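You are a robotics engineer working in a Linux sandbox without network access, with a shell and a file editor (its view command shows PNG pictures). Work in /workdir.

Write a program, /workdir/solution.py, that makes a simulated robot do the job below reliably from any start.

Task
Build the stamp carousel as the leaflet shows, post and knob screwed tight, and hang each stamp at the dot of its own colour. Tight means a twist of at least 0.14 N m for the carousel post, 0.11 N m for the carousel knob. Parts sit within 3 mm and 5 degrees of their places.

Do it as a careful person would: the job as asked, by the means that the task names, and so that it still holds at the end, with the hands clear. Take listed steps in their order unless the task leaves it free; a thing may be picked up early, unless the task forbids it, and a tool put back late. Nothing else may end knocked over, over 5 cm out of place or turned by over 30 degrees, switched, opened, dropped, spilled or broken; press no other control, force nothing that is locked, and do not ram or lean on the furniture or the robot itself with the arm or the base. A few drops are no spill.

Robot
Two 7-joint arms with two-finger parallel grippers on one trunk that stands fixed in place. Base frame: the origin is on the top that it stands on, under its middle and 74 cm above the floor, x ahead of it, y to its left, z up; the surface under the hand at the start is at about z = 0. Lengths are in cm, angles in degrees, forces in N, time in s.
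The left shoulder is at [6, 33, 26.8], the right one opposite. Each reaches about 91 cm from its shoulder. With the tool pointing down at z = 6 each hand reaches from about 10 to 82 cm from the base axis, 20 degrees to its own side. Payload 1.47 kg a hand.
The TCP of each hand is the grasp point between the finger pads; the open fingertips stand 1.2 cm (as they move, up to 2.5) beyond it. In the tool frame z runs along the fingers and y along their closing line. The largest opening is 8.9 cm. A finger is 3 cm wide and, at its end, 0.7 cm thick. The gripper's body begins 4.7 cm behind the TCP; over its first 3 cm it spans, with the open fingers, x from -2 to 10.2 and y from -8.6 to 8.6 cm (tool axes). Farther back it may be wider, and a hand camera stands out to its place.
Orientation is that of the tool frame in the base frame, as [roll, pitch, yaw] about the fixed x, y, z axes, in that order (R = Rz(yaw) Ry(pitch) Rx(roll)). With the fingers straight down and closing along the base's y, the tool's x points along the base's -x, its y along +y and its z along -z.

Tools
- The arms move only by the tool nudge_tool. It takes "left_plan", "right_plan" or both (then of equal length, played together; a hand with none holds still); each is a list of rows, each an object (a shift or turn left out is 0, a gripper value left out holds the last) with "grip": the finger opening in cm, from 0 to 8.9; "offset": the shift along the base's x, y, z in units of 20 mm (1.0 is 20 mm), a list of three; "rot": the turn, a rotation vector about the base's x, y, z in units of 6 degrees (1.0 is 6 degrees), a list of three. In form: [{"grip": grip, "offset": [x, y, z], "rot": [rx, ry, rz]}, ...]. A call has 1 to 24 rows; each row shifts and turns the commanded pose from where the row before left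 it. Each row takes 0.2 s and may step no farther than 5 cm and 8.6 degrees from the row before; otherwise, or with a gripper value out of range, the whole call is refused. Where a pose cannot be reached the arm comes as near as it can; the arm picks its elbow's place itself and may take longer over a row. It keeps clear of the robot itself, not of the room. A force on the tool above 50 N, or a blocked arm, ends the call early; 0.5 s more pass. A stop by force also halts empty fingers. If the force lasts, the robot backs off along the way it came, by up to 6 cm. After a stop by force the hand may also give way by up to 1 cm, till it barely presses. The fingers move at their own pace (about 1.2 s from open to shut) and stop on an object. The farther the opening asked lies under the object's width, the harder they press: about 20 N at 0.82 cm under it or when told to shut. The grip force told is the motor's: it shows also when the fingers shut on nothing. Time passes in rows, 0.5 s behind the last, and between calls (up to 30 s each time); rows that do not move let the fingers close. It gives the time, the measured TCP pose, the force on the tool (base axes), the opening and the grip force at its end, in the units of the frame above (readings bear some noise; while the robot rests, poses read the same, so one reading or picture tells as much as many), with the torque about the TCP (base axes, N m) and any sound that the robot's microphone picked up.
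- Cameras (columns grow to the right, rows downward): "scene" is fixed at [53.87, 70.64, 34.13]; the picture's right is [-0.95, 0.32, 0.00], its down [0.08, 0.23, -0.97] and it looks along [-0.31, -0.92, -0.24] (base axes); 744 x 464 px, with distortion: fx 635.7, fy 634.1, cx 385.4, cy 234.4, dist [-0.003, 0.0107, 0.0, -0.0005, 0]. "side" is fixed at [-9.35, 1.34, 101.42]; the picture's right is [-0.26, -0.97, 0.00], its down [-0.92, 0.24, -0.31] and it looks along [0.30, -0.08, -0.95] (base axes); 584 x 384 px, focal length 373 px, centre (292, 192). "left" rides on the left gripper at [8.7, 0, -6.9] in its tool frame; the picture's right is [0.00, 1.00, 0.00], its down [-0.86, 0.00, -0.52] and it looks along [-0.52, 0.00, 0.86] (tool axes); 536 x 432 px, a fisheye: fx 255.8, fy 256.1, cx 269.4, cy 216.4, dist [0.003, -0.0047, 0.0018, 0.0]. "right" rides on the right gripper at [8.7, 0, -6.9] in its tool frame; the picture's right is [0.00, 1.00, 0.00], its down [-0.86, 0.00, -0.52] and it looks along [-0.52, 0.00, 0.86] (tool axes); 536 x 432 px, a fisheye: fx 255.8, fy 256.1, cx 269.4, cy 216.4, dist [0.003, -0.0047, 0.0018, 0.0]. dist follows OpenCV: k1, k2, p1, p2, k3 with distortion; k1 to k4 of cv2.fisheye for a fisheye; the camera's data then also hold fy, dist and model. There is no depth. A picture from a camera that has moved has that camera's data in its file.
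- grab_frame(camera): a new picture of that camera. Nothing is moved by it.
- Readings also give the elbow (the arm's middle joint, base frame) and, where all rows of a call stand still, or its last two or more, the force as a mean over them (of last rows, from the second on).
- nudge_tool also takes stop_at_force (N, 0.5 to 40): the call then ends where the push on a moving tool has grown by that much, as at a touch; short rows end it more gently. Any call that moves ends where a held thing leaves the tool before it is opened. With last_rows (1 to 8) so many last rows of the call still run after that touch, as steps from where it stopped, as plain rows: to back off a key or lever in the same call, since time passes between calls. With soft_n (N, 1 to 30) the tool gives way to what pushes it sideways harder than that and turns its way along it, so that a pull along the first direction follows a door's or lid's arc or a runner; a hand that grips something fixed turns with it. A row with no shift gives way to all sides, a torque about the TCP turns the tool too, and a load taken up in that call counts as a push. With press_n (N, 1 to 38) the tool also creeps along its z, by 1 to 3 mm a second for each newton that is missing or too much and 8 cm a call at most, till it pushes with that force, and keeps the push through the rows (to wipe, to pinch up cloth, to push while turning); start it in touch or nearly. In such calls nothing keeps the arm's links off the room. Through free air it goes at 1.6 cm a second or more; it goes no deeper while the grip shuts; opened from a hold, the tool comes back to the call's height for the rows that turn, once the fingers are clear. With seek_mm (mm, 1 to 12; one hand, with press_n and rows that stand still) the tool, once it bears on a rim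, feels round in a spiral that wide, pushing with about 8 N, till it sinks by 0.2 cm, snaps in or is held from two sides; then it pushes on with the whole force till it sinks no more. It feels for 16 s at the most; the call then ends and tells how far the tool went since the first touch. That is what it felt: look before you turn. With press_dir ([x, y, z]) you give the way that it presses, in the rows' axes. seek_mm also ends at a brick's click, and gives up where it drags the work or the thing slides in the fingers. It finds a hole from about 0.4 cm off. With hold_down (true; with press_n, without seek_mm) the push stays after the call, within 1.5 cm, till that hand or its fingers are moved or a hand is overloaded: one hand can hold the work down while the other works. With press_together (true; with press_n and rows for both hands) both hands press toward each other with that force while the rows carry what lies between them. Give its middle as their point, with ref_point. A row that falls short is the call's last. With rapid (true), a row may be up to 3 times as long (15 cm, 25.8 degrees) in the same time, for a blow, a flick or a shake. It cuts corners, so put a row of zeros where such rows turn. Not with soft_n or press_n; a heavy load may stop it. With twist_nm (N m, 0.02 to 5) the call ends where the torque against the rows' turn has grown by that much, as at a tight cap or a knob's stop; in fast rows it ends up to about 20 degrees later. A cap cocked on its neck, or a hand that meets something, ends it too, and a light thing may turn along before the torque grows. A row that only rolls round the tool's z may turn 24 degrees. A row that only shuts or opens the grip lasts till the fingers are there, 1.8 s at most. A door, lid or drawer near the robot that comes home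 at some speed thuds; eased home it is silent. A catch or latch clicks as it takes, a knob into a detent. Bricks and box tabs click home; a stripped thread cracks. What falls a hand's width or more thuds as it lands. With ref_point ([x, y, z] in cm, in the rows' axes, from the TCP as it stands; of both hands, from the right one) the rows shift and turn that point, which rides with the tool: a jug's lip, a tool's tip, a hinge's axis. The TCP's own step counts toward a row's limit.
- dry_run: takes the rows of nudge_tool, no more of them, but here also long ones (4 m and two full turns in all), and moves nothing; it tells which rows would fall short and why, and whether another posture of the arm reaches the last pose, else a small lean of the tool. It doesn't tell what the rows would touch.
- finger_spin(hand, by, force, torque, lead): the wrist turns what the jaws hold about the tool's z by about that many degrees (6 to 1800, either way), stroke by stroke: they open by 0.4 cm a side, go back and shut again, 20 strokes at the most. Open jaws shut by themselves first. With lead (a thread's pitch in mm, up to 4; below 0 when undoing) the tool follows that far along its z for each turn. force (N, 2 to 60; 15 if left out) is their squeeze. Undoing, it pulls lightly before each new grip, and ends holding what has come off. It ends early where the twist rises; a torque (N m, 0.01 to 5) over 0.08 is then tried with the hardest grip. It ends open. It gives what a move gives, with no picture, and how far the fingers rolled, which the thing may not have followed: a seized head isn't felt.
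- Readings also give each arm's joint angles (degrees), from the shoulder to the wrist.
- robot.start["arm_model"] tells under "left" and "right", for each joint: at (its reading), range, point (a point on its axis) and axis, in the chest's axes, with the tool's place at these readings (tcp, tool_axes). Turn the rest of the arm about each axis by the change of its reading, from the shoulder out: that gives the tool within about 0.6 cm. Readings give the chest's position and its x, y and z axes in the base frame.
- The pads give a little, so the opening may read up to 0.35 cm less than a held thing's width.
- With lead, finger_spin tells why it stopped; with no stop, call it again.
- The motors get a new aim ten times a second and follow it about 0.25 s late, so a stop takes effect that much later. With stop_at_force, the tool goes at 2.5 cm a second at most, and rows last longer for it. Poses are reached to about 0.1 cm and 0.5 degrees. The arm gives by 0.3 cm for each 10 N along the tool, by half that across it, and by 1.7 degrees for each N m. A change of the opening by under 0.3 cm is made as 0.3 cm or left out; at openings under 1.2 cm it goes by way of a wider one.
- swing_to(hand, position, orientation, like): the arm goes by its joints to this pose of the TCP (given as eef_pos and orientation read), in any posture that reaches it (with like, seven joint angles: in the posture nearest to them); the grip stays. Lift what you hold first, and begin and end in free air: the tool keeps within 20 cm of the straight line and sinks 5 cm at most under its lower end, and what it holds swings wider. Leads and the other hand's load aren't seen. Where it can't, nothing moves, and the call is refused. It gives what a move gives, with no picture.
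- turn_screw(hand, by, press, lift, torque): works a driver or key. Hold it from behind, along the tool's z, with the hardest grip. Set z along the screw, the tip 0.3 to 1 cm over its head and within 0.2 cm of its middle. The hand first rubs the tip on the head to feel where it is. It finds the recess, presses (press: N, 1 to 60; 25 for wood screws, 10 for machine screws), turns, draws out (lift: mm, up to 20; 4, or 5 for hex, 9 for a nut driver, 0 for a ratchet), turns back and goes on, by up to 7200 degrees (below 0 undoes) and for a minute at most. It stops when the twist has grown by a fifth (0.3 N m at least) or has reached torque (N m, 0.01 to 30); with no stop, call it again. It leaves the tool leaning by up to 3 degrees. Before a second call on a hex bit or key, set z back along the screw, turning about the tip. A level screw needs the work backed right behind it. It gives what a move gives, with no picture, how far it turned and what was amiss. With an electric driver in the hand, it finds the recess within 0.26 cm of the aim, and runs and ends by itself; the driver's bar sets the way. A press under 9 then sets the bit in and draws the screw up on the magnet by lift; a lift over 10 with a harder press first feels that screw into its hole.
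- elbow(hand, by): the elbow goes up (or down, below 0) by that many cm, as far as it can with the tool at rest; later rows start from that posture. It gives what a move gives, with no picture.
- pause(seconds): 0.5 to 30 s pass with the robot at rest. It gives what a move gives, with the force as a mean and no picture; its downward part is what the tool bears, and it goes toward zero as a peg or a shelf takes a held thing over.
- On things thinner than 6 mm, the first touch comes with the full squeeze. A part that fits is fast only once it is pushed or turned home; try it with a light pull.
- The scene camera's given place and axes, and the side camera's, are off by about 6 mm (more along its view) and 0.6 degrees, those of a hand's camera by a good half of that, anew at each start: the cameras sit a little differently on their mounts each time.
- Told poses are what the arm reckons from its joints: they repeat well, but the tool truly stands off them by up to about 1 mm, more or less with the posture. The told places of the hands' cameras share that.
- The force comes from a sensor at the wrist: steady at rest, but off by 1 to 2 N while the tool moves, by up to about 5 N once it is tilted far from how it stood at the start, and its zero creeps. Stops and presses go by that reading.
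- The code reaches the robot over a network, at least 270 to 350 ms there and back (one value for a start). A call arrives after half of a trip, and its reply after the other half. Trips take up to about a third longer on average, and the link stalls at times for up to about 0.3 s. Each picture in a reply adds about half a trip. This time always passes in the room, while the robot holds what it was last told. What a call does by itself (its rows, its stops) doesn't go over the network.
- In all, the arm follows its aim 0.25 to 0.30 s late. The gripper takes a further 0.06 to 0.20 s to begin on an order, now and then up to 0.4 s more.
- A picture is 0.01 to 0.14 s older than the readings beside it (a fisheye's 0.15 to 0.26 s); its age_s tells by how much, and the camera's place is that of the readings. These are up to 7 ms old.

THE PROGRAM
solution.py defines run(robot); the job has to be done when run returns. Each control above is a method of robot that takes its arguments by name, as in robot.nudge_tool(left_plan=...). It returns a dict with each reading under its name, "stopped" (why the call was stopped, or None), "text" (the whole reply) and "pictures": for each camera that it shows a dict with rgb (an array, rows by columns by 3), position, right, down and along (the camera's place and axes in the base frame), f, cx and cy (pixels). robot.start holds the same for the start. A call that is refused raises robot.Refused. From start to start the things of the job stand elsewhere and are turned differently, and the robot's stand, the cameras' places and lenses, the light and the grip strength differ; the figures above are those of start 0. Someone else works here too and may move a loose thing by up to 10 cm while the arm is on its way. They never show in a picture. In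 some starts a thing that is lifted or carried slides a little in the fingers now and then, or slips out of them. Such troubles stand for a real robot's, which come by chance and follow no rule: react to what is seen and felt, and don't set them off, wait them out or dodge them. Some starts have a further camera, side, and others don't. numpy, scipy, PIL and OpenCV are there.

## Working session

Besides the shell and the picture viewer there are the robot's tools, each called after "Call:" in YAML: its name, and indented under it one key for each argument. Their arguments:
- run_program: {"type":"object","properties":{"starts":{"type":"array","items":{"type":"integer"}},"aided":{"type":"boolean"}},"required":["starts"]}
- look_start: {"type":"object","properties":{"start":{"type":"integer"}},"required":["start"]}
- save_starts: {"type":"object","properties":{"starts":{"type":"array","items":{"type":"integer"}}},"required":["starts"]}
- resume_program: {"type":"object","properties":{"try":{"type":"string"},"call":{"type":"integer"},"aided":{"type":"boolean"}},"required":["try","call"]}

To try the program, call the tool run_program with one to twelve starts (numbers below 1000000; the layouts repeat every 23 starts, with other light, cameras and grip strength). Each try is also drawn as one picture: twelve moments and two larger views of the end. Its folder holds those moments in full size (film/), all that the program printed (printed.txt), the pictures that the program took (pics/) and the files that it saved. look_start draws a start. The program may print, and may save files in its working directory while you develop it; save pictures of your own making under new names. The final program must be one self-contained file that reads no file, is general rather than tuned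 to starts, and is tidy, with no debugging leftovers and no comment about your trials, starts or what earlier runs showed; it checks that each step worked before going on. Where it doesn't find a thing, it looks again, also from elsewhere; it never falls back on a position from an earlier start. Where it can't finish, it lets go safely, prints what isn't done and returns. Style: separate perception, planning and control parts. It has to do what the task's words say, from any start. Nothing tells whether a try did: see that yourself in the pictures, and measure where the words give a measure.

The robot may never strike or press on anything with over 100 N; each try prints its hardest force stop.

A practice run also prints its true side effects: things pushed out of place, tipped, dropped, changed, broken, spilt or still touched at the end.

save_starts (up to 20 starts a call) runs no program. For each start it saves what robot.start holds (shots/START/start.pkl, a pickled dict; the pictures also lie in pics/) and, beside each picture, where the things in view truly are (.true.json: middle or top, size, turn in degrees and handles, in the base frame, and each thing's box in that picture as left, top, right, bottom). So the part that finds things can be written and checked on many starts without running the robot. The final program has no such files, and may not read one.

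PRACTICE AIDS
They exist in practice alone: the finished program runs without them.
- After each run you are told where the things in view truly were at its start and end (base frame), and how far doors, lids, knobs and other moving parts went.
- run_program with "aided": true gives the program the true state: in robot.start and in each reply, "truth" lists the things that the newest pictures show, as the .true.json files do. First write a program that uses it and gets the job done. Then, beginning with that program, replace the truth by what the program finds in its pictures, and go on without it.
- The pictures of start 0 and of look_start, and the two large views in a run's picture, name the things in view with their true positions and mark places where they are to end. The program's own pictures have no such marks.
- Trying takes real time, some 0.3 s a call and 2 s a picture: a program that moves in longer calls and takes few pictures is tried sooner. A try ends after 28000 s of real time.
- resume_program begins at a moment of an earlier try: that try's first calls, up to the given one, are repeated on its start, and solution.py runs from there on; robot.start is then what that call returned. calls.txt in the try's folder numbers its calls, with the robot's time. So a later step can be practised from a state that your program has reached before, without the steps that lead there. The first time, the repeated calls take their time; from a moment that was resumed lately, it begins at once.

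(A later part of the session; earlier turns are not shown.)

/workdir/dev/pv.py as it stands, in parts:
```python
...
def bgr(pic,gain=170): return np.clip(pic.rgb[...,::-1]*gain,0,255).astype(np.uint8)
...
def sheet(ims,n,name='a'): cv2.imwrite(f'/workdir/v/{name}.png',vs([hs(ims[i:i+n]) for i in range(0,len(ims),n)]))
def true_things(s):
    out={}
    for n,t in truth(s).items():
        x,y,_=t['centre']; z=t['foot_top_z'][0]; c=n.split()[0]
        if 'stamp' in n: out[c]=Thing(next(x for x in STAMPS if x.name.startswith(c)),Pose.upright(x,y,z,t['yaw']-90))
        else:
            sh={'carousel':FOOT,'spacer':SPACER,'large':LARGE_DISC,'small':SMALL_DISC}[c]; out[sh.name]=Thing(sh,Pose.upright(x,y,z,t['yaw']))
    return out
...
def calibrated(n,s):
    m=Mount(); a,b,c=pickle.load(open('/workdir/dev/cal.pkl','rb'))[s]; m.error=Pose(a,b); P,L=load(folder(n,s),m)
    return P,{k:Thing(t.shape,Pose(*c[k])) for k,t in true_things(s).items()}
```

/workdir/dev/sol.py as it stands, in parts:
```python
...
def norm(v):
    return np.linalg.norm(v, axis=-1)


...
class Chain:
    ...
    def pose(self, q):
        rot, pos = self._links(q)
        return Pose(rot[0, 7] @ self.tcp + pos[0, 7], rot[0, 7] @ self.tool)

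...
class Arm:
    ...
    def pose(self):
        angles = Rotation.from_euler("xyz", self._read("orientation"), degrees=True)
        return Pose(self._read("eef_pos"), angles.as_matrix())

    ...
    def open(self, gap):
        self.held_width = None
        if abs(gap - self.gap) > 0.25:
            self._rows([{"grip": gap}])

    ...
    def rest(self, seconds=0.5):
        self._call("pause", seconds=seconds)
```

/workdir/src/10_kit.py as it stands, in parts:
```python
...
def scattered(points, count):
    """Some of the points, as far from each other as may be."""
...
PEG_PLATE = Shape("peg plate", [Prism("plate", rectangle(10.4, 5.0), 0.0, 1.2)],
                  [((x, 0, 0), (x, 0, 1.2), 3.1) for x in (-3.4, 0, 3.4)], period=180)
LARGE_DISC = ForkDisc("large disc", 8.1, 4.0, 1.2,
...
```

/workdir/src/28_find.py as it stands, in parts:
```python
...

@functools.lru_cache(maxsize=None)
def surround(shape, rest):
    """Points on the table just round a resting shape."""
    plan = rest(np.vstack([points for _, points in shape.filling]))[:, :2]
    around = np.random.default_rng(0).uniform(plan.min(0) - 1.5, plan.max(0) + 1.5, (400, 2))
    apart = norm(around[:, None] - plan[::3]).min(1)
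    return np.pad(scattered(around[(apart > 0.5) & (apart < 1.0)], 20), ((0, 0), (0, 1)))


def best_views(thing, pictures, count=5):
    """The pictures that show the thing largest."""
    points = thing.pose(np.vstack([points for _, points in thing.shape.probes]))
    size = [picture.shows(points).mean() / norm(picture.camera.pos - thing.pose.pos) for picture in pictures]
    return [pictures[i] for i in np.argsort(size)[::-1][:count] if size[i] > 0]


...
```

```bash
cd /workdir && cat src/50_kin.py src/52_world.py src/60_arm.py dev/e.py dev/rec.py dev/pv.py dev/t_find.py dev/build.py
```

```text
# =============================================================================
# Planning
# =============================================================================

class Chain:
    """Kinematics of one arm; every method works on many postures at once."""

    def __init__(self, model, chest):
        points, axes = np.array(model["point"], float), unit(model["axis"])
        tcp, tool = np.array(model["tcp"], float), np.array(model["tool_axes"], float)
        for i, reading in enumerate(model["at"]):
            back = turn(axes[i], -reading)
            points[i + 1:] = (points[i + 1:] - points[i]) @ back.T + points[i]
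            axes[i + 1:] = axes[i + 1:] @ back.T
            tcp, tool = back @ (tcp - points[i]) + points[i], tool @ back.T
        self.points, self.axes, self.tcp = points + chest, axes, tcp + chest
        self.tool = Rotation.from_matrix(tool.T).as_matrix()
        self.low, self.high = np.array(model["range"], float).T
        self.shoulder = self.points[0]
        self._skew = np.array([np.cross(np.eye(3), axis) for axis in axes])
        mirror = np.array([1, np.sign(self.shoulder[1]), 1])
        parts = [(link, beads(self.shoulder + mirror * a, self.shoulder + mirror * b, radius))
                 for link, a, b, radius in LINK_CAPSULES]
        self.sphere_link = np.concatenate([[link] * len(s) for link, s in parts])
        self.spheres = np.vstack([s for _, s in parts])

    def _links(self, q):
        q = np.radians(np.atleast_2d(q))
        rot, pos = np.empty((len(q), 8, 3, 3)), np.zeros((len(q), 8, 3))
        rot[:, 0] = np.eye(3)
        for i, k in enumerate(self._skew):
            a = q[:, i, None, None]
            rot[:, i + 1] = rot[:, i] @ (np.eye(3) + np.sin(a) * k + (1 - np.cos(a)) * (k @ k))
            pos[:, i + 1] = pos[:, i] + (rot[:, i] - rot[:, i + 1]) @ self.points[i]
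        return rot, pos

    def pose(self, q):
        rot, pos = self._links(q)
        return Pose(rot[0, 7] @ self.tcp + pos[0, 7], rot[0, 7] @ self.tool)

    def bodies(self, q, tool_spheres):
        """Centres of the links' spheres and of the tool's spheres."""
        rot, pos = self._links(q)
        link = self.sphere_link
        arm = np.einsum("nkij,kj->nki", rot[:, link], self.spheres[:, :3]) + pos[:, link]
        local = tool_spheres[:, :3] @ self.tool.T + self.tcp
        return arm, local @ rot[:, 7].transpose(0, 2, 1) + pos[:, 7, None]

    def solve(self, q, pos, rot, rounds=24):
        """Postures near q that put the tool at (pos, rot), and which of them truly do."""
        q, lever = np.array(np.atleast_2d(q), float), 20.0
        for left in range(rounds, -1, -1):
            link_rot, link_pos = self._links(q)
            tcp = link_rot[:, 7] @ self.tcp + link_pos[:, 7]
            off = rot @ (link_rot[:, 7] @ self.tool).transpose(0, 2, 1)
            twist = Rotation.from_matrix(off).as_rotvec()
            error = np.hstack([pos - tcp, lever * twist])
            if left == 0 or norm(error).max() < 0.01:
                break
            axes = np.einsum("nkij,kj->nki", link_rot[:, :7], self.axes)
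            pivots = np.einsum("nkij,kj->nki", link_rot[:, :7], self.points) + link_pos[:, :7]
            jac = np.concatenate([np.cross(axes, tcp[:, None] - pivots), lever * axes], 2)
            gram = jac.transpose(0, 2, 1) @ jac + 0.5 * np.eye(6)
            step = (jac @ np.linalg.solve(gram, error[..., None]))[..., 0]
            step *= np.minimum(1, 0.6 / np.abs(step).max(1, keepdims=True).clip(1e-9))
            q = wrap(q + np.degrees(step))
        return q, norm(error) < 0.05

    def slack(self, q):
        """Degrees between each posture and the nearest end of a joint's range."""
        return np.minimum(q - self.low, self.high - q).min(-1)

    def seeds(self, target, count, rng):
        """Varied elbow-up postures that face the target."""
        sign = self.axes[0, 2]
        bearing = azimuth(target - self.shoulder)
        swivel = rng.uniform(-110, 110, count)
        flipped = rng.random(count) < 0.3
        return wrap(np.column_stack([
            sign * bearing + swivel, rng.uniform(-45, 45, count), -swivel,
            rng.uniform(70, 160, count), np.where(flipped, 180, 0) + rng.uniform(-50, 50, count),
            np.where(flipped, -1, 1) * rng.uniform(15, 80, count), rng.uniform(-180, 180, count)]))
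class Obstacles:
    """Distances from points to the room and to the things that stand in it."""

    def __init__(self, room, cylinders, spheres):
        self.room = room
        self.cylinders = np.reshape(cylinders, (-1, 5))
        self.spheres = np.vstack([spheres] + [beads(*capsule, 2.0) for capsule in MAST_CAPSULES])

    def to_room(self, points):
        return self.room.distance(points)

    def to_robot(self, points):
        return sphere_distance(points, self.spheres)

    def to_things(self, points):
        """The table and the parts, each a stack of upright cylinders (x, y, low, high, radius)."""
        distance = points[..., 2].copy()
        near = distance < 32.0
        if len(self.cylinders) and near.any():
            p, c = points[near][:, None], self.cylinders
            out = np.hypot(p[..., 0] - c[:, 0], p[..., 1] - c[:, 1]) - c[:, 4]
            over = np.maximum(c[:, 2] - p[..., 2], p[..., 2] - c[:, 3])
            each = np.hypot(out.clip(0), over.clip(0)) + np.maximum(out, over).clip(None, 0)
            distance[near] = np.minimum(distance[near], each.min(1))
        return distance


def sphere_distance(points, spheres):
    """Distance from each point to the nearest of the spheres."""
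    squared = (points ** 2).sum(-1)[..., None] - 2 * points @ spheres[:, :3].T + (spheres[:, :3] ** 2).sum(1)
    return (np.sqrt(squared.clip(0)) - spheres[:, 3]).min(-1)


class Planner:
    """Finds postures and ways for one arm among given obstacles.

    All clearances are counted beyond the margins below, so zero is just acceptable.
    """
    ROOM_MARGIN = 1.5
    ROBOT_MARGIN = 0.8
    THING_MARGIN = 0.3
    JOINT_MARGIN = 7.0

    def __init__(self, chain, obstacles, tool_spheres, rng):
        self.chain, self.obstacles, self.tool, self.rng = chain, obstacles, tool_spheres, rng

    def _outer_clearance(self, centres, radii, table):
        things = self.obstacles.to_things(centres) - radii - self.THING_MARGIN
        if not table:
            things = np.where(things + radii + self.THING_MARGIN < centres[..., 2], things, np.inf)
        return np.minimum.reduce([
            things, self.obstacles.to_room(centres) - radii - self.ROOM_MARGIN,
            self.obstacles.to_robot(centres) - radii - self.ROBOT_MARGIN]).min(-1)

    def tool_clearance(self, poses):
        """Clearance of the hand alone, which needs no posture."""
        centres = np.array([pose(self.tool[:, :3]) for pose in poses])
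        column = self.chain.spheres[self.chain.sphere_link == 0]
        own = (sphere_distance(centres, column) - self.tool[:, 3]).min(-1) - self.ROBOT_MARGIN
        return np.minimum(own, self._outer_clearance(centres, self.tool[:, 3], table=False))

    def clearance(self, q, table=True):
        """Clearance of whole postures; table=False lets the hand come down to the table."""
        link, radii = self.chain.sphere_link, self.chain.spheres[:, 3]
        arm, tool = self.chain.bodies(q, self.tool)
        moving = link >= 2
        result = np.minimum(self._outer_clearance(arm[:, moving], radii[moving], True),
                            self._outer_clearance(tool, self.tool[:, 3], table))
        for near, far, far_radii in ((link <= 4, tool, self.tool[:, 3]),
                                     (link <= 2, arm[:, link >= 5], radii[link >= 5])):
            a = arm[:, near]
            squared = ((a ** 2).sum(-1)[:, :, None] + (far ** 2).sum(-1)[:, None]
                       - 2 * a @ far.transpose(0, 2, 1))
            apart = np.sqrt(squared.clip(0)) - radii[near, None] - far_radii
            result = np.minimum(result, apart.min((1, 2)) - self.ROBOT_MARGIN)
        return result

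    def postures(self, poses, now, count=40):
        """Postures for poses[0] from which the tool can go straight on through the other poses.

        Returns (cost, posture) pairs, the best first.
        """
        q = np.vstack([now, self.chain.seeds(poses[0].pos, count, self.rng)])
        first, good = self.chain.solve(q, poses[0].pos, poses[0].rot)
        first = first[good & (self.chain.slack(first) > self.JOINT_MARGIN)]
        q, room, slack = first, np.full(len(first), 5.0), self.chain.slack(first)
        strain = np.zeros(len(first))
        for pose, length in walk(poses):
            if not len(q):
                return []
            before = q
            q, good = self.chain.solve(q, pose.pos, pose.rot, rounds=6)
            room = np.minimum(room, self.clearance(q, table=False))
            slack = np.minimum(slack, self.chain.slack(q))
            strain = np.maximum(strain, np.abs(q - before).max(1) / max(length, 1.0))
            good &= (room > 0) & (slack > self.JOINT_MARGIN) & (strain < 9.0)
            first, q, room, slack, strain = (a[good] for a in (first, q, room, slack, strain))
        if not len(q):
            return []
        elbow = self.chain.bodies(first, self.tool)[0][:, self.chain.sphere_link >= 2]
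        radii = self.chain.spheres[self.chain.sphere_link >= 2, 3]
        elbow_room = (np.minimum(self.obstacles.to_room(elbow), self.obstacles.to_robot(elbow)) - radii).min(1)
        cost = (joint_distance(first, now) / 150 + (6 - elbow_room).clip(0) / 2 + (25 - slack).clip(0) / 12
                + (2 - room).clip(0) / 2 + strain / 6 + (np.abs(first[:, 1]) - 55).clip(0) / 20
                + (np.abs(first[:, 4]) - 80).clip(0) / 60)
        return [(cost[i], first[i]) for i in np.argsort(cost)]

    def _leg_is_clear(self, a, b, least):
        """Whether a swing keeps its distance; near its ends it needs no more than they have."""
        count = int(joint_distance(a, b) / 2.0) + 3
        q = np.linspace(a, b, count)
        clear = self.clearance(q)
        travelled = np.linspace(0, joint_distance(a, b), count)
        wanted = np.minimum.reduce([np.full(count, least), clear[0] - 0.2 + travelled / 12,
                                    clear[-1] - 0.2 + travelled[::-1] / 12])
        return bool((clear >= wanted).all())

    def _raised(self, q, by):
        pose = self.chain.pose(q)
        higher, good = self.chain.solve(q, pose.pos + by * UP, pose.rot)
        fits = good[0] and self.chain.slack(higher[0]) > 2 and self.clearance(higher)[0] > 0.5
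        return higher[0] if fits else q

    def way(self, start, goal, least=1.5):
        """Postures to swing through from start to goal, or None."""
        for rise in (0, 6, 12, 20):
            route = [start, self._raised(start, rise), self._raised(goal, rise), goal]
            if all(self._leg_is_clear(a, b, least) for a, b in zip(route, route[1:])):
                return self._shortened(route, least)
        trees = [[[start]], [[goal]]]
        low = np.maximum(self.chain.low + 5, np.minimum(start, goal) - 50)
        high = np.minimum(self.chain.high - 5, np.maximum(start, goal) + 50)
        samples = self.rng.uniform(low, high, (600, 7))
        for sample in samples[self.clearance(samples) > least + 1][:250]:
            joined = []
            for tree in trees:
                branch = min(tree, key=lambda branch: joint_distance(branch[-1], sample))
                reach = min(1.0, 70.0 / joint_distance(branch[-1], sample))
                for q in (sample, branch[-1] + reach / 2 * (sample - branch[-1])):
                    if self.clearance(q)[0] > least and self._leg_is_clear(branch[-1], q, least):
                        tree.append(branch + [q])
                        joined += [tree[-1]] if q is sample else []
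                        break
            if len(joined) == 2:
                return self._shortened(joined[0] + joined[1][-2::-1], least)
        return None

    def _shortened(self, route, least):
        result, i = [], 0
        while i < len(route) - 1:
            i = next(j for j in range(len(route) - 1, i, -1)
                     if j == i + 1 or self._leg_is_clear(route[i], route[j], least))
            result += self._legs(result[-1] if result else route[0], route[i])
        return result

    def _legs(self, a, b):
        """Cut a swing into legs on which the tool stays near the straight line."""
        path = np.array([self.chain.pose(q).pos for q in np.linspace(a, b, 9)])
        bow = norm(path - np.linspace(path[0], path[-1], 9)).max()
        sag = min(path[0, 2], path[-1, 2]) - path[:, 2].min()
        if bow < 13 and sag < 3:
            return [b]
        return self._legs(a, (a + b) / 2) + self._legs((a + b) / 2, b)


def joint_distance(a, b):
    return norm((a - b) * np.array([1.0, 1.0, 0.8, 0.9, 0.6, 0.6, 0.3]))


def pose_distance(a, b):
    """Length of a straight move, with six degrees counted as one centimetre."""
    return max(norm(a.pos - b.pos), norm(rotvec(a.rot @ b.rot.T)) / 6)


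def walk(poses, spacing=2.5):
    """Closely spaced poses along straight moves, each with the length of its step."""
    yield poses[0], 0.0
    for a, b in zip(poses, poses[1:]):
        count = max(1, int(np.ceil(pose_distance(a, b) / spacing)))
        for i in range(1, count + 1):
            yield a.toward(b, i / count), pose_distance(a, b) / count


def tool_rotation(camera_side, lean=0.0):
    """Fingers down with the camera toward that azimuth; a positive lean lifts the camera."""
    return turn(UP, camera_side - 180) @ turn((0, 1, 0), lean) @ TOOL_DOWN


def view_pose(point, distance, side, lean):
    """The tool pose whose camera has the point in the middle of its picture."""
    rot = tool_rotation(side, lean)
    return Pose(point - rot @ (CAMERA_AT + distance * turn((0, -1, 0), CAMERA_LEAN) @ UP), rot)
# =============================================================================
# Control
# =============================================================================

class Dropped(Trouble):
    """The held part left the fingers."""


class Arm:
    """One arm: its latest readings, the pose that it was last told, and its plain moves."""
    ROW_SHIFT, ROW_TURN, MOST_ROWS = 2.0, 6.0, 24

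    def __init__(self, robot, side):
        self.robot, self.side, self.reading = robot, side, robot.start
        self.chain = Chain(robot.start["arm_model"][side], np.array(robot.start["chest position"], float))
        self.aim = self.pose
        self.held_width = None

    def _read(self, name):
        return np.array(self.reading[f"{self.side}_{name}"], float)

    @property
    def pose(self):
        angles = Rotation.from_euler("xyz", self._read("orientation"), degrees=True)
        return Pose(self._read("eef_pos"), angles.as_matrix())

    @property
    def joints(self):
        return self._read("joint angles")

    @property
    def gap(self):
        return round(float(self._read("finger_gap")), 1)

    @property
    def force(self):
        return self._read("contact_force")

    @property
    def moment(self):
        return self._read("moment")

    def spheres(self, hand=True):
        tool = hand_spheres(self.gap)
        links, centres = self.chain.bodies(self.joints, tool)
        links = np.column_stack([links[0], self.chain.spheres[:, 3]])
        if not hand:
            return links[self.chain.sphere_link < 6]
        return np.vstack([links, np.column_stack([centres[0], tool[:, 3]])])

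    def _call(self, control, **arguments):
        """Run one control and return why it stopped, or an empty string."""
        self.reading = getattr(self.robot, control)(**arguments)
        stopped = self.reading["stopped"] or ""
        if self.held_width and (self.gap < self.held_width - 0.6 or "left the tool" in stopped):
            self.held_width, self.aim = None, self.pose
            raise Dropped("the part slipped out of the fingers")
        return stopped

    def _rows(self, rows, **options):
        return self._call("nudge_tool", **{f"{self.side}_plan": rows}, **options)

    def swing(self, posture, splits=3):
        """Go to the posture by the joints; a swing that is refused is cut in two."""
        start, goal = self.joints, self.chain.pose(posture)
        angles = Rotation.from_matrix(goal.rot).as_euler("xyz", degrees=True)
        try:
            stopped = self._call("swing_to", hand=self.side, position=goal.pos.tolist(),
                                 orientation=angles.tolist(), like=posture.tolist())
        except self.robot.Refused as refusal:
            if not splits:
                raise Trouble(f"a swing was refused: {refusal}")
            self.swing((start + posture) / 2, splits - 1)
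            return self.swing(posture, splits - 1)
        self.aim = self.pose if stopped else goal
        if "left the tool" in stopped:
            self.swing(posture, splits)
        elif stopped:
            raise Trouble(f"a swing ended early: {stopped}")

    def move(self, goal, step=1.5, touch=None):
        """Go straight to the goal. With touch, stop at that force and tell whether it was felt."""
        start = self.aim
        shift, rotation = goal.pos - start.pos, rotvec(goal.rot @ start.rot.T)
        count = int(max(1, np.ceil(norm(shift) / step), np.ceil(norm(rotation) / self.ROW_TURN)))
        if count > self.MOST_ROWS:
            return self.move(start.toward(goal, 0.5), step, touch) or self.move(goal, step, touch)
        row = {"offset": (shift / count / self.ROW_SHIFT).tolist(), "rot": (rotation / count / self.ROW_TURN).tolist()}
        stopped = self._rows([row] * count, **({"stop_at_force": touch} if touch else {}))
        self.aim = self.pose if stopped else goal
        if "left the tool" in stopped:
            return self.move(goal, step, touch)
        if "as was asked" in stopped:
            self.aim = start.toward(goal, np.clip((self.pose.pos - start.pos) @ shift / (shift @ shift + 1e-9), 0, 1))
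        elif stopped:
            raise Trouble(f"a move ended early: {stopped}")
        return bool(stopped)

    def settle(self, goal, tolerance=0.035):
        """Take out what is left between the tool's pose and the goal."""
        for _ in range(3):
            if norm(goal.pos - self.pose.pos) > tolerance:
                self.move(self.aim.shifted(goal.pos - self.pose.pos))

    def open(self, gap):
        self.held_width = None
        if abs(gap - self.gap) > 0.25:
            self._rows([{"grip": gap}])

    def shut(self):
        """Shut the fingers and return the width of what they hold."""
        self._rows([{"grip": 0.0}])
        return self.gap

    def rest(self, seconds=0.5):
        self._call("pause", seconds=seconds)
SURVEY = [(28, 40, 90), (40, 40, 180), (36, 62, 180), (28, 60, -90), (16, 62, 0), (16, 40, 0), (18, 18, 20), (28, 18, 90), (40, 18, 160)]
def run(robot):
    rng=np.random.default_rng(0); right,left=Arm(robot,'right'),Arm(robot,'left'); mount=Mount()
    mast=np.vstack([beads(*c,2.0) for c in MAST_CAPSULES])
    body=lambda: np.vstack([mast,left.spheres(),right.spheres(False)])
    pics=[Picture(robot.start['pictures']['right'],right.pose,right.gap,mount,body())]
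    wall=find_wall(pics); room=Room((wall,))
    blanket=[(30,-20,0,19,90)]
    def goto(arm,other,poses):
        P=Planner(arm.chain,Obstacles(room,[],other.spheres()),hand_spheres(arm.gap),rng)
        T=Planner(arm.chain,Obstacles(room,blanket,other.spheres()),hand_spheres(arm.gap),rng)
        C=sorted([(c+k,i,q.tolist()) for i,(k,p) in enumerate(poses) for c,q in P.postures([p],arm.joints,20)[:2]])
        for c,i,q in C[:6]:
            w=T.way(arm.joints,np.array(q))
            if w:
                for x in w: arm.swing(x)
                return True
        print('NO WAY',len(C))
    goto(left,right,[(0,Pose(np.array([30,50,36.]),tool_rotation(s))) for s in (180,225,135)])
    for n,(x,dy,side) in enumerate(SURVEY):
        p=np.array([x,wall.point[1]+dy,0.])
        if goto(right,left,[(abs(d)/30,view_pose(p,38,side+d,5)) for d in (0,-30,30,-60,60)]):
            pics.append(Picture(robot.grab_frame(camera='right')['pictures']['right'],right.pose,right.gap,mount,body()))
            if n<2: wall=find_wall(pics); room=Room((wall,))
import pickle, time, traceback
class Recorder:
    def __init__(s, robot):
        s._r=robot; s.start=robot.start; s.Refused=robot.Refused; s.calls=[]; s.notes=[]
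    def __getattr__(s,name):
        f=getattr(s._r,name)
        def call(**kw):
            try: r=f(**kw)
            except s.Refused as e:
                s.calls.append((name,kw,{'refused':str(e)})); print('   [%d] REFUSED %s %s'%(len(s.calls),name,e)); raise
            c={k:v for k,v in r.items() if k not in('pictures','text')}; c['pictures']={k:{a:b for a,b in v.items() if a!='rgb'} for k,v in r.get('pictures',{}).items()}
            s.calls.append((name,kw,c))
            if r.get('stopped') and 'as was asked' not in r['stopped'] or r.get('heard'): print('   [%d] %s stopped: %s heard: %s'%(len(s.calls),name,r.get('stopped'),r.get('heard')))
            return r
        return call
    def save(s): pickle.dump(dict(start=s.start,calls=s.calls,notes=s.notes),open('log.pkl','wb'))
_run=run
def run(robot):
    global REC
    REC=r=Recorder(robot); t=time.process_time()
    try: _run(r)
    finally: r.save(); print('cpu %.0f s, calls %d'%(time.process_time()-t,len(r.calls)))
import sys; sys.path.insert(0,'/workdir/dev')
import pickle,glob,os,time
from cam import hs,vs,truth,start
from sol import *
np.set_printoptions(precision=2,suppress=True,linewidth=200)
class Fake:
    def __init__(s,start): s.start=start
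def folder(n,s=None): return sorted(glob.glob(f'/workdir/runs/{n:03d}_start{"*" if s is None else s}'))[0]
def load(d,mount=None,first=True,only=None):
    "pictures of a run; each has .call"
    L=pickle.load(open(d+'/log.pkl','rb')); S=L['start']; mount=mount or Mount()
    r,l=Arm(Fake(S),'right'),Arm(Fake(S),'left'); mast=np.vstack([beads(*c,2.0) for c in MAST_CAPSULES])
    files=[f for f in sorted(glob.glob(d+'/pics/*_right.png'),key=lambda f:int(os.path.basename(f).split('_')[0])) if int(os.path.basename(f).split('_')[0])>0]
    out=[]; k=0
    def add(data,i):
        p=Picture(data,r.pose,r.gap,mount,np.vstack([mast,l.spheres(),r.spheres(False)])); p.call=i; out.append(p)
    if first and 'right' in S.get('pictures',{}): add(S['pictures']['right'],0)
    for i,(name,kw,c) in enumerate(L['calls'],1):
        if 'right_eef_pos' in c: r.reading=l.reading=c
        if 'right' in c.get('pictures',{}):
            if only is None or only(i): add(dict(c['pictures']['right'],rgb=cv2.imread(files[k])[...,::-1]),i)
            k+=1
    return out,L
def bgr(pic,gain=170): return np.clip(pic.rgb[...,::-1]*gain,0,255).astype(np.uint8)
def draw(pic,things,others=(),zoom=4,size=None,at=None,gain=170,text=None):
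    im=bgr(pic,gain)
    tr=[Trace(t,pic,[o for o in list(things)+list(others) if o is not t],3) for t in things]
    px=np.vstack([t.pixels for t in tr]+[np.zeros((0,2))])
    if size is None: c=pic.size/2; size=pic.size
    else: c=pic.project(np.array(at,float)) if at is not None else (px.min(0)+px.max(0))/2 if len(px) else pic.size/2
    size=np.broadcast_to(size,2); o=np.round(c-size/2)
    M=np.array([[zoom,0,-o[0]*zoom],[0,zoom,-o[1]*zoom]],float)
    im=cv2.warpAffine(im,M,tuple(int(a*zoom) for a in size),flags=cv2.INTER_CUBIC)
    for t in tr:
        if not len(t.points): continue
        off,w=t.edges(.8)
        for p,k in zip(t.pixels,w): cv2.circle(im,tuple(int(v) for v in (p-o)*zoom*8),9 if zoom>2 else 5,(0,255,0) if k>.4 else (0,0,255),-1,cv2.LINE_AA,3)
    if text is not None: cv2.putText(im,str(text),(4,16),0,.55,(0,255,255),2)
    return im
def sheet(ims,n,name='a'): cv2.imwrite(f'/workdir/v/{name}.png',vs([hs(ims[i:i+n]) for i in range(0,len(ims),n)]))
def true_things(s):
    out={}
    for n,t in truth(s).items():
        x,y,_=t['centre']; z=t['foot_top_z'][0]; c=n.split()[0]
        if 'stamp' in n: out[c]=Thing(next(x for x in STAMPS if x.name.startswith(c)),Pose.upright(x,y,z,t['yaw']-90))
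        else:
            sh={'carousel':FOOT,'spacer':SPACER,'large':LARGE_DISC,'small':SMALL_DISC}[c]; out[sh.name]=Thing(sh,Pose.upright(x,y,z,t['yaw']))
    return out
SETS=[(19,s) for s in (0,1,2,3,4,5,6,7,8,9,11)]+[(18,15),(18,18)]
def calibrated(n,s):
    m=Mount(); a,b,c=pickle.load(open('/workdir/dev/cal.pkl','rb'))[s]; m.error=Pose(a,b); P,L=load(folder(n,s),m)
    return P,{k:Thing(t.shape,Pose(*c[k])) for k,t in true_things(s).items()}
from pv import *
ims=[]
for n,s in SETS[int(sys.argv[1]):int(sys.argv[2])]:
    P,T=calibrated(n,s); TT={t.shape.name:t for t in T.values()}; t0=time.time(); w=find_wall(P)
    E=Evidence(P,(-2,w.point[1]-2),(58,w.point[1]+84)); known=[]; out=[]
    for sh in [FOOT,PEG_PLATE,POST,LARGE_DISC,SMALL_DISC,*STAMPS,SPACER,KNOB]:
        if sh is POST:
            c=known[-1].pose.pos[:2]; E2=Evidence(P,c-7,c+7); t,sc=find(sh,E2,known,(ON_PLATE,))
        else: t,sc=find(sh,E,known)
        if sc<.35 and sh in(SPACER,KNOB): out.append('(%.2f)'%sc); t,sc=find(sh,E2,known,(ON_PLATE,))
        if t is None: out.append(sh.name+' NONE'); continue
        known.append(t); e=''
        if sh.name in TT:
            d=norm(t.pose.pos-TT[sh.name].pose.pos); a=wrap(t.pose.yaw-TT[sh.name].pose.yaw,sh.period) if sh.period else 0
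            if d>.15 or abs(a)>2: e='!!%.1f,%.0f'%(d,a)
        out.append('%s %.0f/%.0f%s'%(sh.name[:3],100*t.support,100*sc/t.support,e))
        if sh in(KNOB,): ims.append(draw(best_views(t,P)[0],[t],size=60,zoom=3,text=s))
    print(s,'%.0fs'%(time.time()-t0),' '.join(out))
sheet(ims,7)
import sys,glob
upto=[a for a in sys.argv[1:] if a.isdigit()]
extra=[a for a in sys.argv[1:] if not a.isdigit()]
parts=[f for f in sorted(glob.glob('/workdir/src/[0-9]*.py')) if not upto or int(f.split('/')[-1][:2])<=int(upto[0])]
text='\n\n'.join(open(f).read().rstrip()+'\n' for f in parts+extra)
compile(text,'solution.py','exec')
open('/workdir/solution.py','w').write(text); open('/workdir/dev/sol.py','w').write(text)
print(len(text.splitlines()),'lines')
```

View /workdir/start0/pics/000_scene.png

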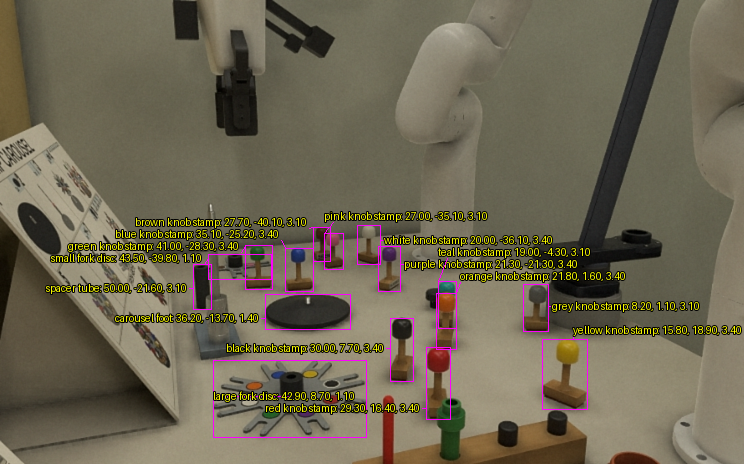

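```bash
cd /workdir/dev && cat cam.py t_cal.py && python3 -c "
from pv import *
P,T=calibrated(19,3)
sheet([cv2.resize(bgr(p),None,fx=.75,fy=.75) for p in P],4)
"
```

```text
import numpy as np,cv2,json,pickle,glob
def rays(c,uv):
    uv=np.atleast_2d(np.asarray(uv,float))
    x=(uv[:,0]-c['cx'])/c['f']; y=(uv[:,1]-c['cy'])/c.get('fy',c['f'])
    m=c.get('model')
    if m=='fisheye':
        k=c['dist']; rd=np.hypot(x,y)+1e-12; th=rd.copy()
        for _ in range(8):
            t2=th*th; th=rd/(1+t2*(k[0]+t2*(k[1]+t2*(k[2]+t2*k[3]))))
        d=np.stack([np.sin(th)*x/rd,np.sin(th)*y/rd,np.cos(th)],1)
    else:
        if m=='radial':
            p=cv2.undistortPoints(np.stack([x,y],1)[:,None],np.eye(3),np.array(c['dist'],float))[:,0]; x,y=p.T
        d=np.stack([x,y,np.ones_like(x)],1); d/=np.linalg.norm(d,axis=1)[:,None]
    return d@np.array([c['right'],c['down'],c['along']])
def proj(c,P):
    P=np.asarray(P,float); sh=P.shape[:-1]
    q=(P.reshape(-1,3)-np.array(c['position']))@np.array([c['right'],c['down'],c['along']]).T
    m=c.get('model')
    if m=='fisheye':
        k=c['dist']; r=np.hypot(q[:,0],q[:,1])+1e-12; th=np.arctan2(r,q[:,2]); t2=th*th
        s=th*(1+t2*(k[0]+t2*(k[1]+t2*(k[2]+t2*k[3]))))/r; x=q[:,0]*s; y=q[:,1]*s
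    else:
        x=q[:,0]/q[:,2]; y=q[:,1]/q[:,2]
        if m=='radial':
            k1,k2,p1,p2,k3=c['dist']; r2=x*x+y*y; s=1+r2*(k1+r2*(k2+r2*k3))
            x,y=x*s+2*p1*x*y+p2*(r2+2*x*x),y*s+p1*(r2+2*y*y)+2*p2*x*y
    return np.stack([x*c['f']+c['cx'],y*c.get('fy',c['f'])+c['cy']],1).reshape(*sh,2)
def onz(c,uv,z=0):
    d=rays(c,uv); p=np.array(c['position']); return p+d*((z-p[2])/d[:,2])[:,None]
def tri(cs,uvs):
    A=np.zeros((3,3)); b=np.zeros(3)
    for c,uv in zip(cs,uvs):
        d=rays(c,uv)[0]; M=np.eye(3)-np.outer(d,d); A+=M; b+=M@np.array(c['position'])
    return np.linalg.solve(A,b)
def start(s): return pickle.load(open(f'/workdir/shots/{s}/start.pkl','rb'))
def pic(path):
    c=json.load(open(path[:-4]+'.json')); c['rgb']=cv2.imread(path)[...,::-1].copy(); return c
def warp(c,o,ex,ey,w,h,res):
    u,v=np.meshgrid((np.arange(int(w*res))+.5)/res-w/2,(np.arange(int(h*res))+.5)/res-h/2)
    P=np.array(o,float)+u[...,None]*np.array(ex,float)+v[...,None]*np.array(ey,float)
    m=proj(c,P).astype(np.float32); return cv2.remap(c['rgb'],m[...,0],m[...,1],cv2.INTER_CUBIC)
def truth(s):
    T={}
    for f in glob.glob(f'/workdir/shots/{s}/pics/*.true.json'):
        for t in json.load(open(f))['things']: T[t['name']]=t
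    return T
def fix(c,x):
    from scipy.spatial.transform import Rotation as Rot
    A=np.array([c['right'],c['down'],c['along']]); u,_,v=np.linalg.svd(A); A=u@v
    B=Rot.from_rotvec(x[3:6],degrees=True).as_matrix()@A
    d=dict(c); d['position']=np.array(c['position'])+np.array(x[:3])@A; d['right'],d['down'],d['along']=B; return d
def grid(c,o,ex,ey,w,h,res,gain=1.3,step=1.):
    "rectified view, BGR, with ticks; ey is the picture's down"
    im=np.clip(warp(c,o,ex,ey,w,h,res)[...,::-1]*gain,0,255).astype(np.uint8).copy()
    for u in np.arange(-int(w/2/step),int(w/2/step)+1)*step:
        for v in np.arange(-int(h/2/step),int(h/2/step)+1)*step:
            cv2.circle(im,(int((u+w/2)*res),int((v+h/2)*res)),2 if u==0 or v==0 else 1,(255,255,0),-1)
    return im
def sideview(c,P,w,h,res,**k):
    d=np.array(P)-c['position']; d[2]=0; d/=np.linalg.norm(d)
    return grid(c,P,np.cross(d,[0,0,1]),[0,0,-1],w,h,res,**k)
def hs(ims):
    H=max(i.shape[0] for i in ims); return np.hstack([np.pad(i,((0,H-i.shape[0]),(0,0),(0,0))) for i in ims])
def vs(ims):
    W=max(i.shape[1] for i in ims); return np.vstack([np.pad(i,((0,0),(0,W-i.shape[1]),(0,0))) for i in ims])
from pv import *
out={}
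for n,s in SETS:
    m=Mount(); P,L=load(folder(n,s),m); T=true_things(s); t=time.time()
    f=calibrate(m,[T['foot']],P,(4,3,2,1)); e1=np.r_[m.error.pos,rotvec(m.error.rot)]; t1=time.time()
    R=calibrate(m,list(T.values()),P,(1.5,1,.8))
    d=np.array([np.r_[(a.pose.pos-b.pose.pos)[:2],wrap(a.pose.yaw-b.pose.yaw)] for a,b in zip(R,T.values()) if a.shape.period])
    print(s,e1,np.r_[m.error.pos,rotvec(m.error.rot)],'mean',d.mean(0),'sd',d.std(0),'%.1f %.1f'%(t1-t,time.time()-t1))
    out[s]=(m.error.pos,m.error.rot,{k:(r.pose.pos,r.pose.rot) for k,r in zip(T,R)})
pickle.dump(out,open('/workdir/dev/cal.pkl','wb'))
```

View /workdir/v/a.png

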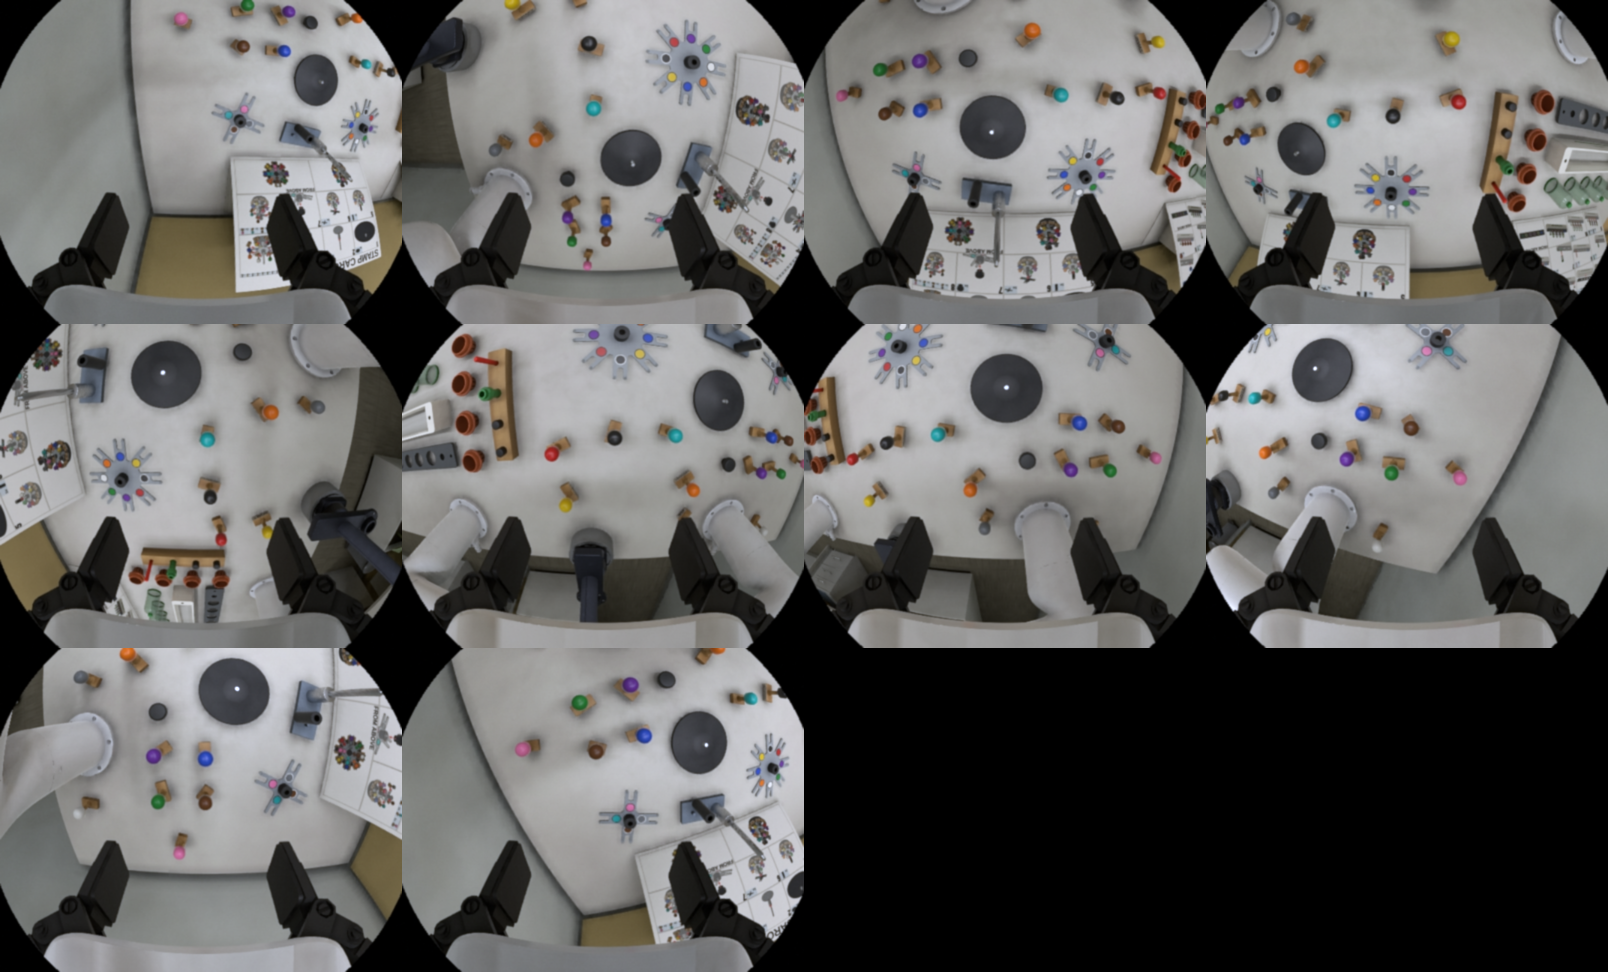

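```bash
cd /workdir && python3 - <<'E'
import re
p='src/28_find.py'; s=open(p).read()
old=s[s.index('@functools.lru_cache(maxsize=None)\ndef surround'):s.index('def best_views')]
new='''@functools.lru_cache(maxsize=None)
def surround(shape, rest):
    """Points on the table just round a resting shape."""
    hulls = [cv2.convexHull(rest(points)[:, :2].astype(np.float32)) for _, points in shape.filling]
    plan = np.vstack(hulls)[:, 0]
    around = np.random.default_rng(0).uniform(plan.min(0) - 1.5, plan.max(0) + 1.5, (600, 2))
    apart = np.array([min(-cv2.pointPolygonTest(hull, point, True) for hull in hulls) for point in around])
    return np.pad(scattered(around[(apart > 0.5) & (apart < 1.0)], 20), ((0, 0), (0, 1)))


'''
s=s.replace(old,new); open(p,'w').write(s)
p='src/10_kit.py'; s=open(p).read()
s=s.replace('''[((x, 0, 0), (x, 0, 1.2), 3.1) for x in (-3.4, 0, 3.4)], period=180)''','''[((-5.2, y, 0.6), (5.2, y, 0.6), 0.8) for y in (-1.8, -0.6, 0.6, 1.8)], period=180)''')
open(p,'w').write(s)
E
python3 dev/build.py && cd dev && (python3 t_find.py 0 7 > /tmp/a.txt & python3 t_find.py 7 13 > /tmp/b.txt; wait; cat /tmp/a.txt /tmp/b.txt)
```

```text
1232 lines
0 12s foo 89/108 peg 74/98 pos 69/102 lar 70/103 sma 75/94 blu 67/91 ora 69/89 whi 63/105 gre 71/97 pur 66/89 red 72/100 bla 73/96 yel 75/101 tea 67/87 bro 68/94 gre 56/94 pin 70/92 spa 83/105 kno 96/108
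1 12s foo 94/108 peg 76/98 pos 67/94 lar 67/101 sma 74/96 blu 65/79 ora 69/93 whi 55/105 gre 69/72 pur 75/102 red 71/97 bla 69/97 yel 71/98 tea 67/90 bro 67/101 gre 74/100 pin 64/79 spa 86/105 kno 96/108
2 12s foo 94/108 peg 80/95 pos 65/96 lar 71/103 sma 75/92 blu 66/71 ora 75/100 whi 59/104 gre 70/87 pur 84/107 red 50/95!!0.0,-25 bla 77/94 yel 78/94 tea 72/74 bro 78/97 gre 79/93!!0.0,2 pin 62/95!!0.0,4 spa 95/104 kno 97/103
3 12s foo 93/108 peg 71/73 pos 69/99 lar 72/104 sma 73/99 blu 62/80 ora 63/96 whi 16/98!!1.4,48 gre 70/95 pur 65/91 red 72/99 bla 69/94 yel 68/105 tea 71/75 bro 47/96!!0.0,-56 gre 69/103 pin 69/92 spa 51/108!!1.2,0 kno 97/108
4 11s foo 92/108 peg 71/97 pos 64/104 lar 63/102 sma 69/99 blu 63/89 ora 66/106 whi 29/99!!0.1,37 gre 60/93 pur 65/103 red 71/99 bla 65/98 yel 66/105 tea 45/83!!0.0,56 bro 59/105 gre 67/84 pin 67/89 spa 85/100 kno 95/108
5 12s foo 93/108 peg 76/97 pos 66/101 lar 67/104 sma 70/99 blu 61/81 ora 69/94 whi 60/103 gre 67/86 pur 69/93 red 72/102 bla 67/102 yel 70/93 tea 65/87 bro 67/102 gre 71/96 pin 63/90 spa 79/108 kno 90/107
6 9s foo 94/108 peg 79/96 pos 68/92 lar 66/97 sma 67/95 blu 68/86 ora 74/103 whi 57/107 gre 63/93 pur 75/104 red 69/95 bla 66/96 yel 70/106!!0.0,-2 tea 68/75 bro 45/100!!0.0,61 gre 71/92 pin 50/89!!0.1,-13 spa 90/103 kno 94/107
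7 12s foo 90/108 peg 78/93 pos 70/96 lar 71/103 sma 75/94 blu 67/79 ora 78/107 whi 67/105 gre 72/91 pur 68/88 red 76/94 bla 72/99 yel 76/106 tea 72/93 bro 73/99 gre 77/96 pin 66/86 spa 94/102 kno 95/108
8 11s foo 93/108 peg 70/89 pos 68/97 lar 70/102 sma 76/94 blu 68/84 ora 74/97 whi 25/100!!0.0,39 gre 70/89 pur 69/90 red 51/99!!0.1,34 bla 74/98 yel 78/103 tea 72/77 bro 73/104 gre 70/100 pin 68/98 spa 87/104 kno 98/108
9 11s foo 89/108 peg 74/93 pos 63/97 lar 61/102 sma 63/100 blu 57/77 ora 66/96 whi 51/89 gre 63/85 pur 68/105 red 65/105 bla 69/102 yel 67/102 tea 58/75 bro 67/102 gre 63/101 pin 50/100!!0.1,64 spa 82/104 kno 91/104
11 12s foo 89/108 peg 73/95 pos 65/93 lar 67/104 sma 73/97 blu 61/93 ora 61/101 whi 57/101 gre 69/95 pur 73/103 red 71/104 bla 77/104 yel 69/102 tea 68/76 bro 71/106 gre 68/89 pin 63/86 spa 91/102 kno 95/108
15 12s foo 91/108 peg 75/91 pos 68/102 lar 67/102 sma 73/95 blu 67/84 ora 71/105 whi 58/103 gre 68/92 pur 71/102 red 73/102 bla 67/94 yel 74/103 tea 72/85 bro 74/107 gre 49/87!!0.0,57 pin 70/103 spa 87/104 kno 98/108
18 12s foo 92/108 peg 77/99 pos 64/95 lar 68/104 sma 77/78 blu 73/92 ora 64/92 whi 64/99 gre 68/83 pur 70/103 red 80/104 bla 70/95 yel 77/107 tea 68/79 bro 76/94 gre 77/97 pin 81/105 spa 94/101 kno 98/106
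```

```bash
cd /workdir && grep -h -i -A3 "spin" runs/00[78]*/printed.txt runs/010*/printed.txt runs/017*/printed.txt | cut -c1-420 | head -30; grep -h spin runs/0*/calls.txt | cut -c1-200 | sort | uniq | head; cd dev; python3 - <<'E'
from pv import *
for s in range(23):
    T=true_things(s); f=T['foot'].pose.pos if 'foot' in T else None
    d=sorted((round(float(norm((t.pose.pos-f)[:2])),1),k[:6]) for k,t in T.items() if k!='foot')
    print(s,f[:2],len(T),d[:3], 'maxy %.0f minx %.0f'%(max(t.pose.pos[1] for t in T.values()),min(t.pose.pos[0] for t in T.values())))
E
```

```text
finger_spin t 131.2 [36.38, -13.74, 15.39] err [ 0.05 -0.05 -0.16] [ -0.4   0.7 -49.9] F [0.3, -0.3, 0.0] M [0.04, 0.06, 0.0] gap 1.71 0.0 [ -5. -19.  37. 146.  15.  51.  10.]  {'fingers rolled': 710.0, 'strokes': 8}
   TEXT ct_force: [0.3, -0.1, 0.2] | left_mean force: [0.29, -0.01, 0.21] | left_moment: [0.01, 0.05, 0.0] | left_finger_gap: 8.89 | left_finger_force: 0.0 | left_joint angles: [-16.1, -38.1, 9.0, 137.8, 5.6, 79.9, 140.1] | left_elbow: [-7.21, 28.29, 53.1] | right_eef_pos: [36.38, -13.74, 15.39] | right_orientation: [-180.0, 0.1, 11.2] | right_contact_force: [0.3, -0.3, 0.0] | right_mean force: [0.29, -0.09, -0.17] |
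--
finger_spin t 190.8 [36.32, -13.75, 15.07] err [-0.03  0.01 -0.32] [  0.    0.2 -84.7] F [0.7, -0.4, -0.3] M [0.06, 0.12, -0.02] gap 1.63 0.1 [ -4. -18.  35. 146.  14.  50.  95.]  {'fingers rolled': 805.0, 'strokes': 7}
clock: 190.8
left_eef_pos: [34.95, 34.98, 30.02]
left_orientation: [180.0, 0.0, 150.1]
--
finger_spin t 500.4 [36.36, -13.72, 21.97] err [ 0.02  0.01 -0.17] [-0.2 -0.8 -0.1] F [-0.1, 0.3, -0.6] M [-0.05, 0.0, -0.02] gap 4.45 0.0 [  6. -23.  24. 139.  10.  62.  24.]  {'fingers rolled': 720.0, 'strokes': 6}
ce: [0.5, 1.1, -0.1]
left_mean force: [0.46, 1.1, -0.08]
left_moment: [-0.17, 0.08, -0.01]
--
finger_spin t 553.3 [36.29, -13.71, 21.82] err [-0.07  0.01 -0.15] [-0.6  0.  -0.1] F [0.2, 0.4, -0.6] M [-0.06, 0.05, -0.03] gap 4.45 0.1 [ 12. -22.  20. 139.   7.  62.  27.]  {'fingers rolled': 720.0, 'strokes': 6}
force: [0.0, 1.3, -0.2]
left_mean force: [0.04, 1.34, -0.13]
left_moment: [-0.2, 0.01, -0.01]
--
finger_spin t 614.5 [36.28, -13.69, 21.53] err [-0.01  0.02 -0.29] [-0.5  0.2  2.6] F [0.1, 0.3, -0.4] M [-0.05, 0.03, -0.04] gap 4.45 0.0 [ 12. -22.  19. 139.   6.  62.  25.] the twist at the wrist rose to the torque asked for {'fingers rolled': 700.0, 'strokes': 7}

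left_moment: [-0.2, 0.0, -0.01]
left_finger_gap: 8.89
182 500.4 s finger_spin
186 553.3 s finger_spin
190 614.5 s finger_spin
29 131.2 s finger_spin
30 190.8 s finger_spin
31 210.6 s finger_spin
0 [ 36.2 -13.7] 16 [(11.6, 'blue'), (15.4, 'green'), (15.9, 'spacer')] maxy 19 minx 8
1 [31.1 -3.7] 16 [(10.8, 'green'), (13.7, 'spacer'), (14.6, 'blue')] maxy 25 minx 6
2 [32.8 -4.4] 16 [(14.3, 'blue'), (15.0, 'green'), (15.1, 'teal')] maxy 23 minx 5
3 [ 33.7 -24.8] 16 [(12.1, 'blue'), (12.1, 'spacer'), (12.8, 'teal')] maxy 5 minx 5
4 [ 36.6 -21.4] 16 [(16.2, 'grey'), (17.0, 'small '), (18.9, 'teal')] maxy 5 minx 10
5 [ 35.4 -10. ] 16 [(12.7, 'blue'), (15.6, 'orange'), (16.0, 'small ')] maxy 20 minx 12
6 [25.7 -4.2] 16 [(11.6, 'teal'), (13.0, 'blue'), (13.6, 'black')] maxy 23 minx 9
7 [ 31.1 -24.7] 16 [(9.8, 'blue'), (12.7, 'spacer'), (14.2, 'purple')] maxy 4 minx 9
8 [ 33.4 -11.1] 16 [(9.5, 'spacer'), (12.6, 'blue'), (13.9, 'purple')] maxy 17 minx 11
9 [32.3 -9.4] 16 [(12.2, 'spacer'), (12.6, 'blue'), (15.2, 'teal')] maxy 21 minx 4
10 [27.6 -4.4] 16 [(12.2, 'blue'), (12.6, 'spacer'), (13.0, 'teal')] maxy 24 minx 6
11 [ 28.8 -32.9] 16 [(10.8, 'spacer'), (11.4, 'teal'), (15.3, 'blue')] maxy -1 minx 7
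12 [ 32.  -16.2] 16 [(10.3, 'teal'), (16.7, 'blue'), (18.9, 'purple')] maxy 14 minx 8
13 [ 33.2 -13.5] 16 [(11.0, 'blue'), (13.5, 'teal'), (13.8, 'green')] maxy 17 minx 7
14 [ 37.8 -28.8] 16 [(10.9, 'teal'), (11.7, 'spacer'), (15.2, 'green')] maxy -3 minx 3
15 [ 29.5 -51. ] 16 [(10.4, 'teal'), (10.9, 'spacer'), (11.1, 'blue')] maxy -16 minx 8
16 [ 35.9 -25.4] 16 [(11.1, 'purple'), (14.0, 'blue'), (14.1, 'black')] maxy 1 minx 10
17 [ 36.4 -16.1] 16 [(14.0, 'green'), (14.1, 'orange'), (14.9, 'blue')] maxy 11 minx 14
18 [30.3 -2.1] 16 [(10.1, 'green'), (12.7, 'teal'), (13.9, 'orange')] maxy 27 minx 5
19 [ 31.5 -24.8] 16 [(10.9, 'blue'), (13.5, 'teal'), (16.1, 'orange')] maxy 1 minx 5
20 [ 33.7 -29.3] 16 [(11.2, 'spacer'), (11.3, 'teal'), (13.1, 'blue')] maxy -5 minx 4
21 [ 37.1 -41.3] 16 [(12.7, 'green'), (12.8, 'blue'), (12.9, 'spacer')] maxy -6 minx 12
22 [31.1 -7.9] 16 [(10.0, 'teal'), (12.4, 'blue'), (17.4, 'orange')] maxy 21 minx 14
```

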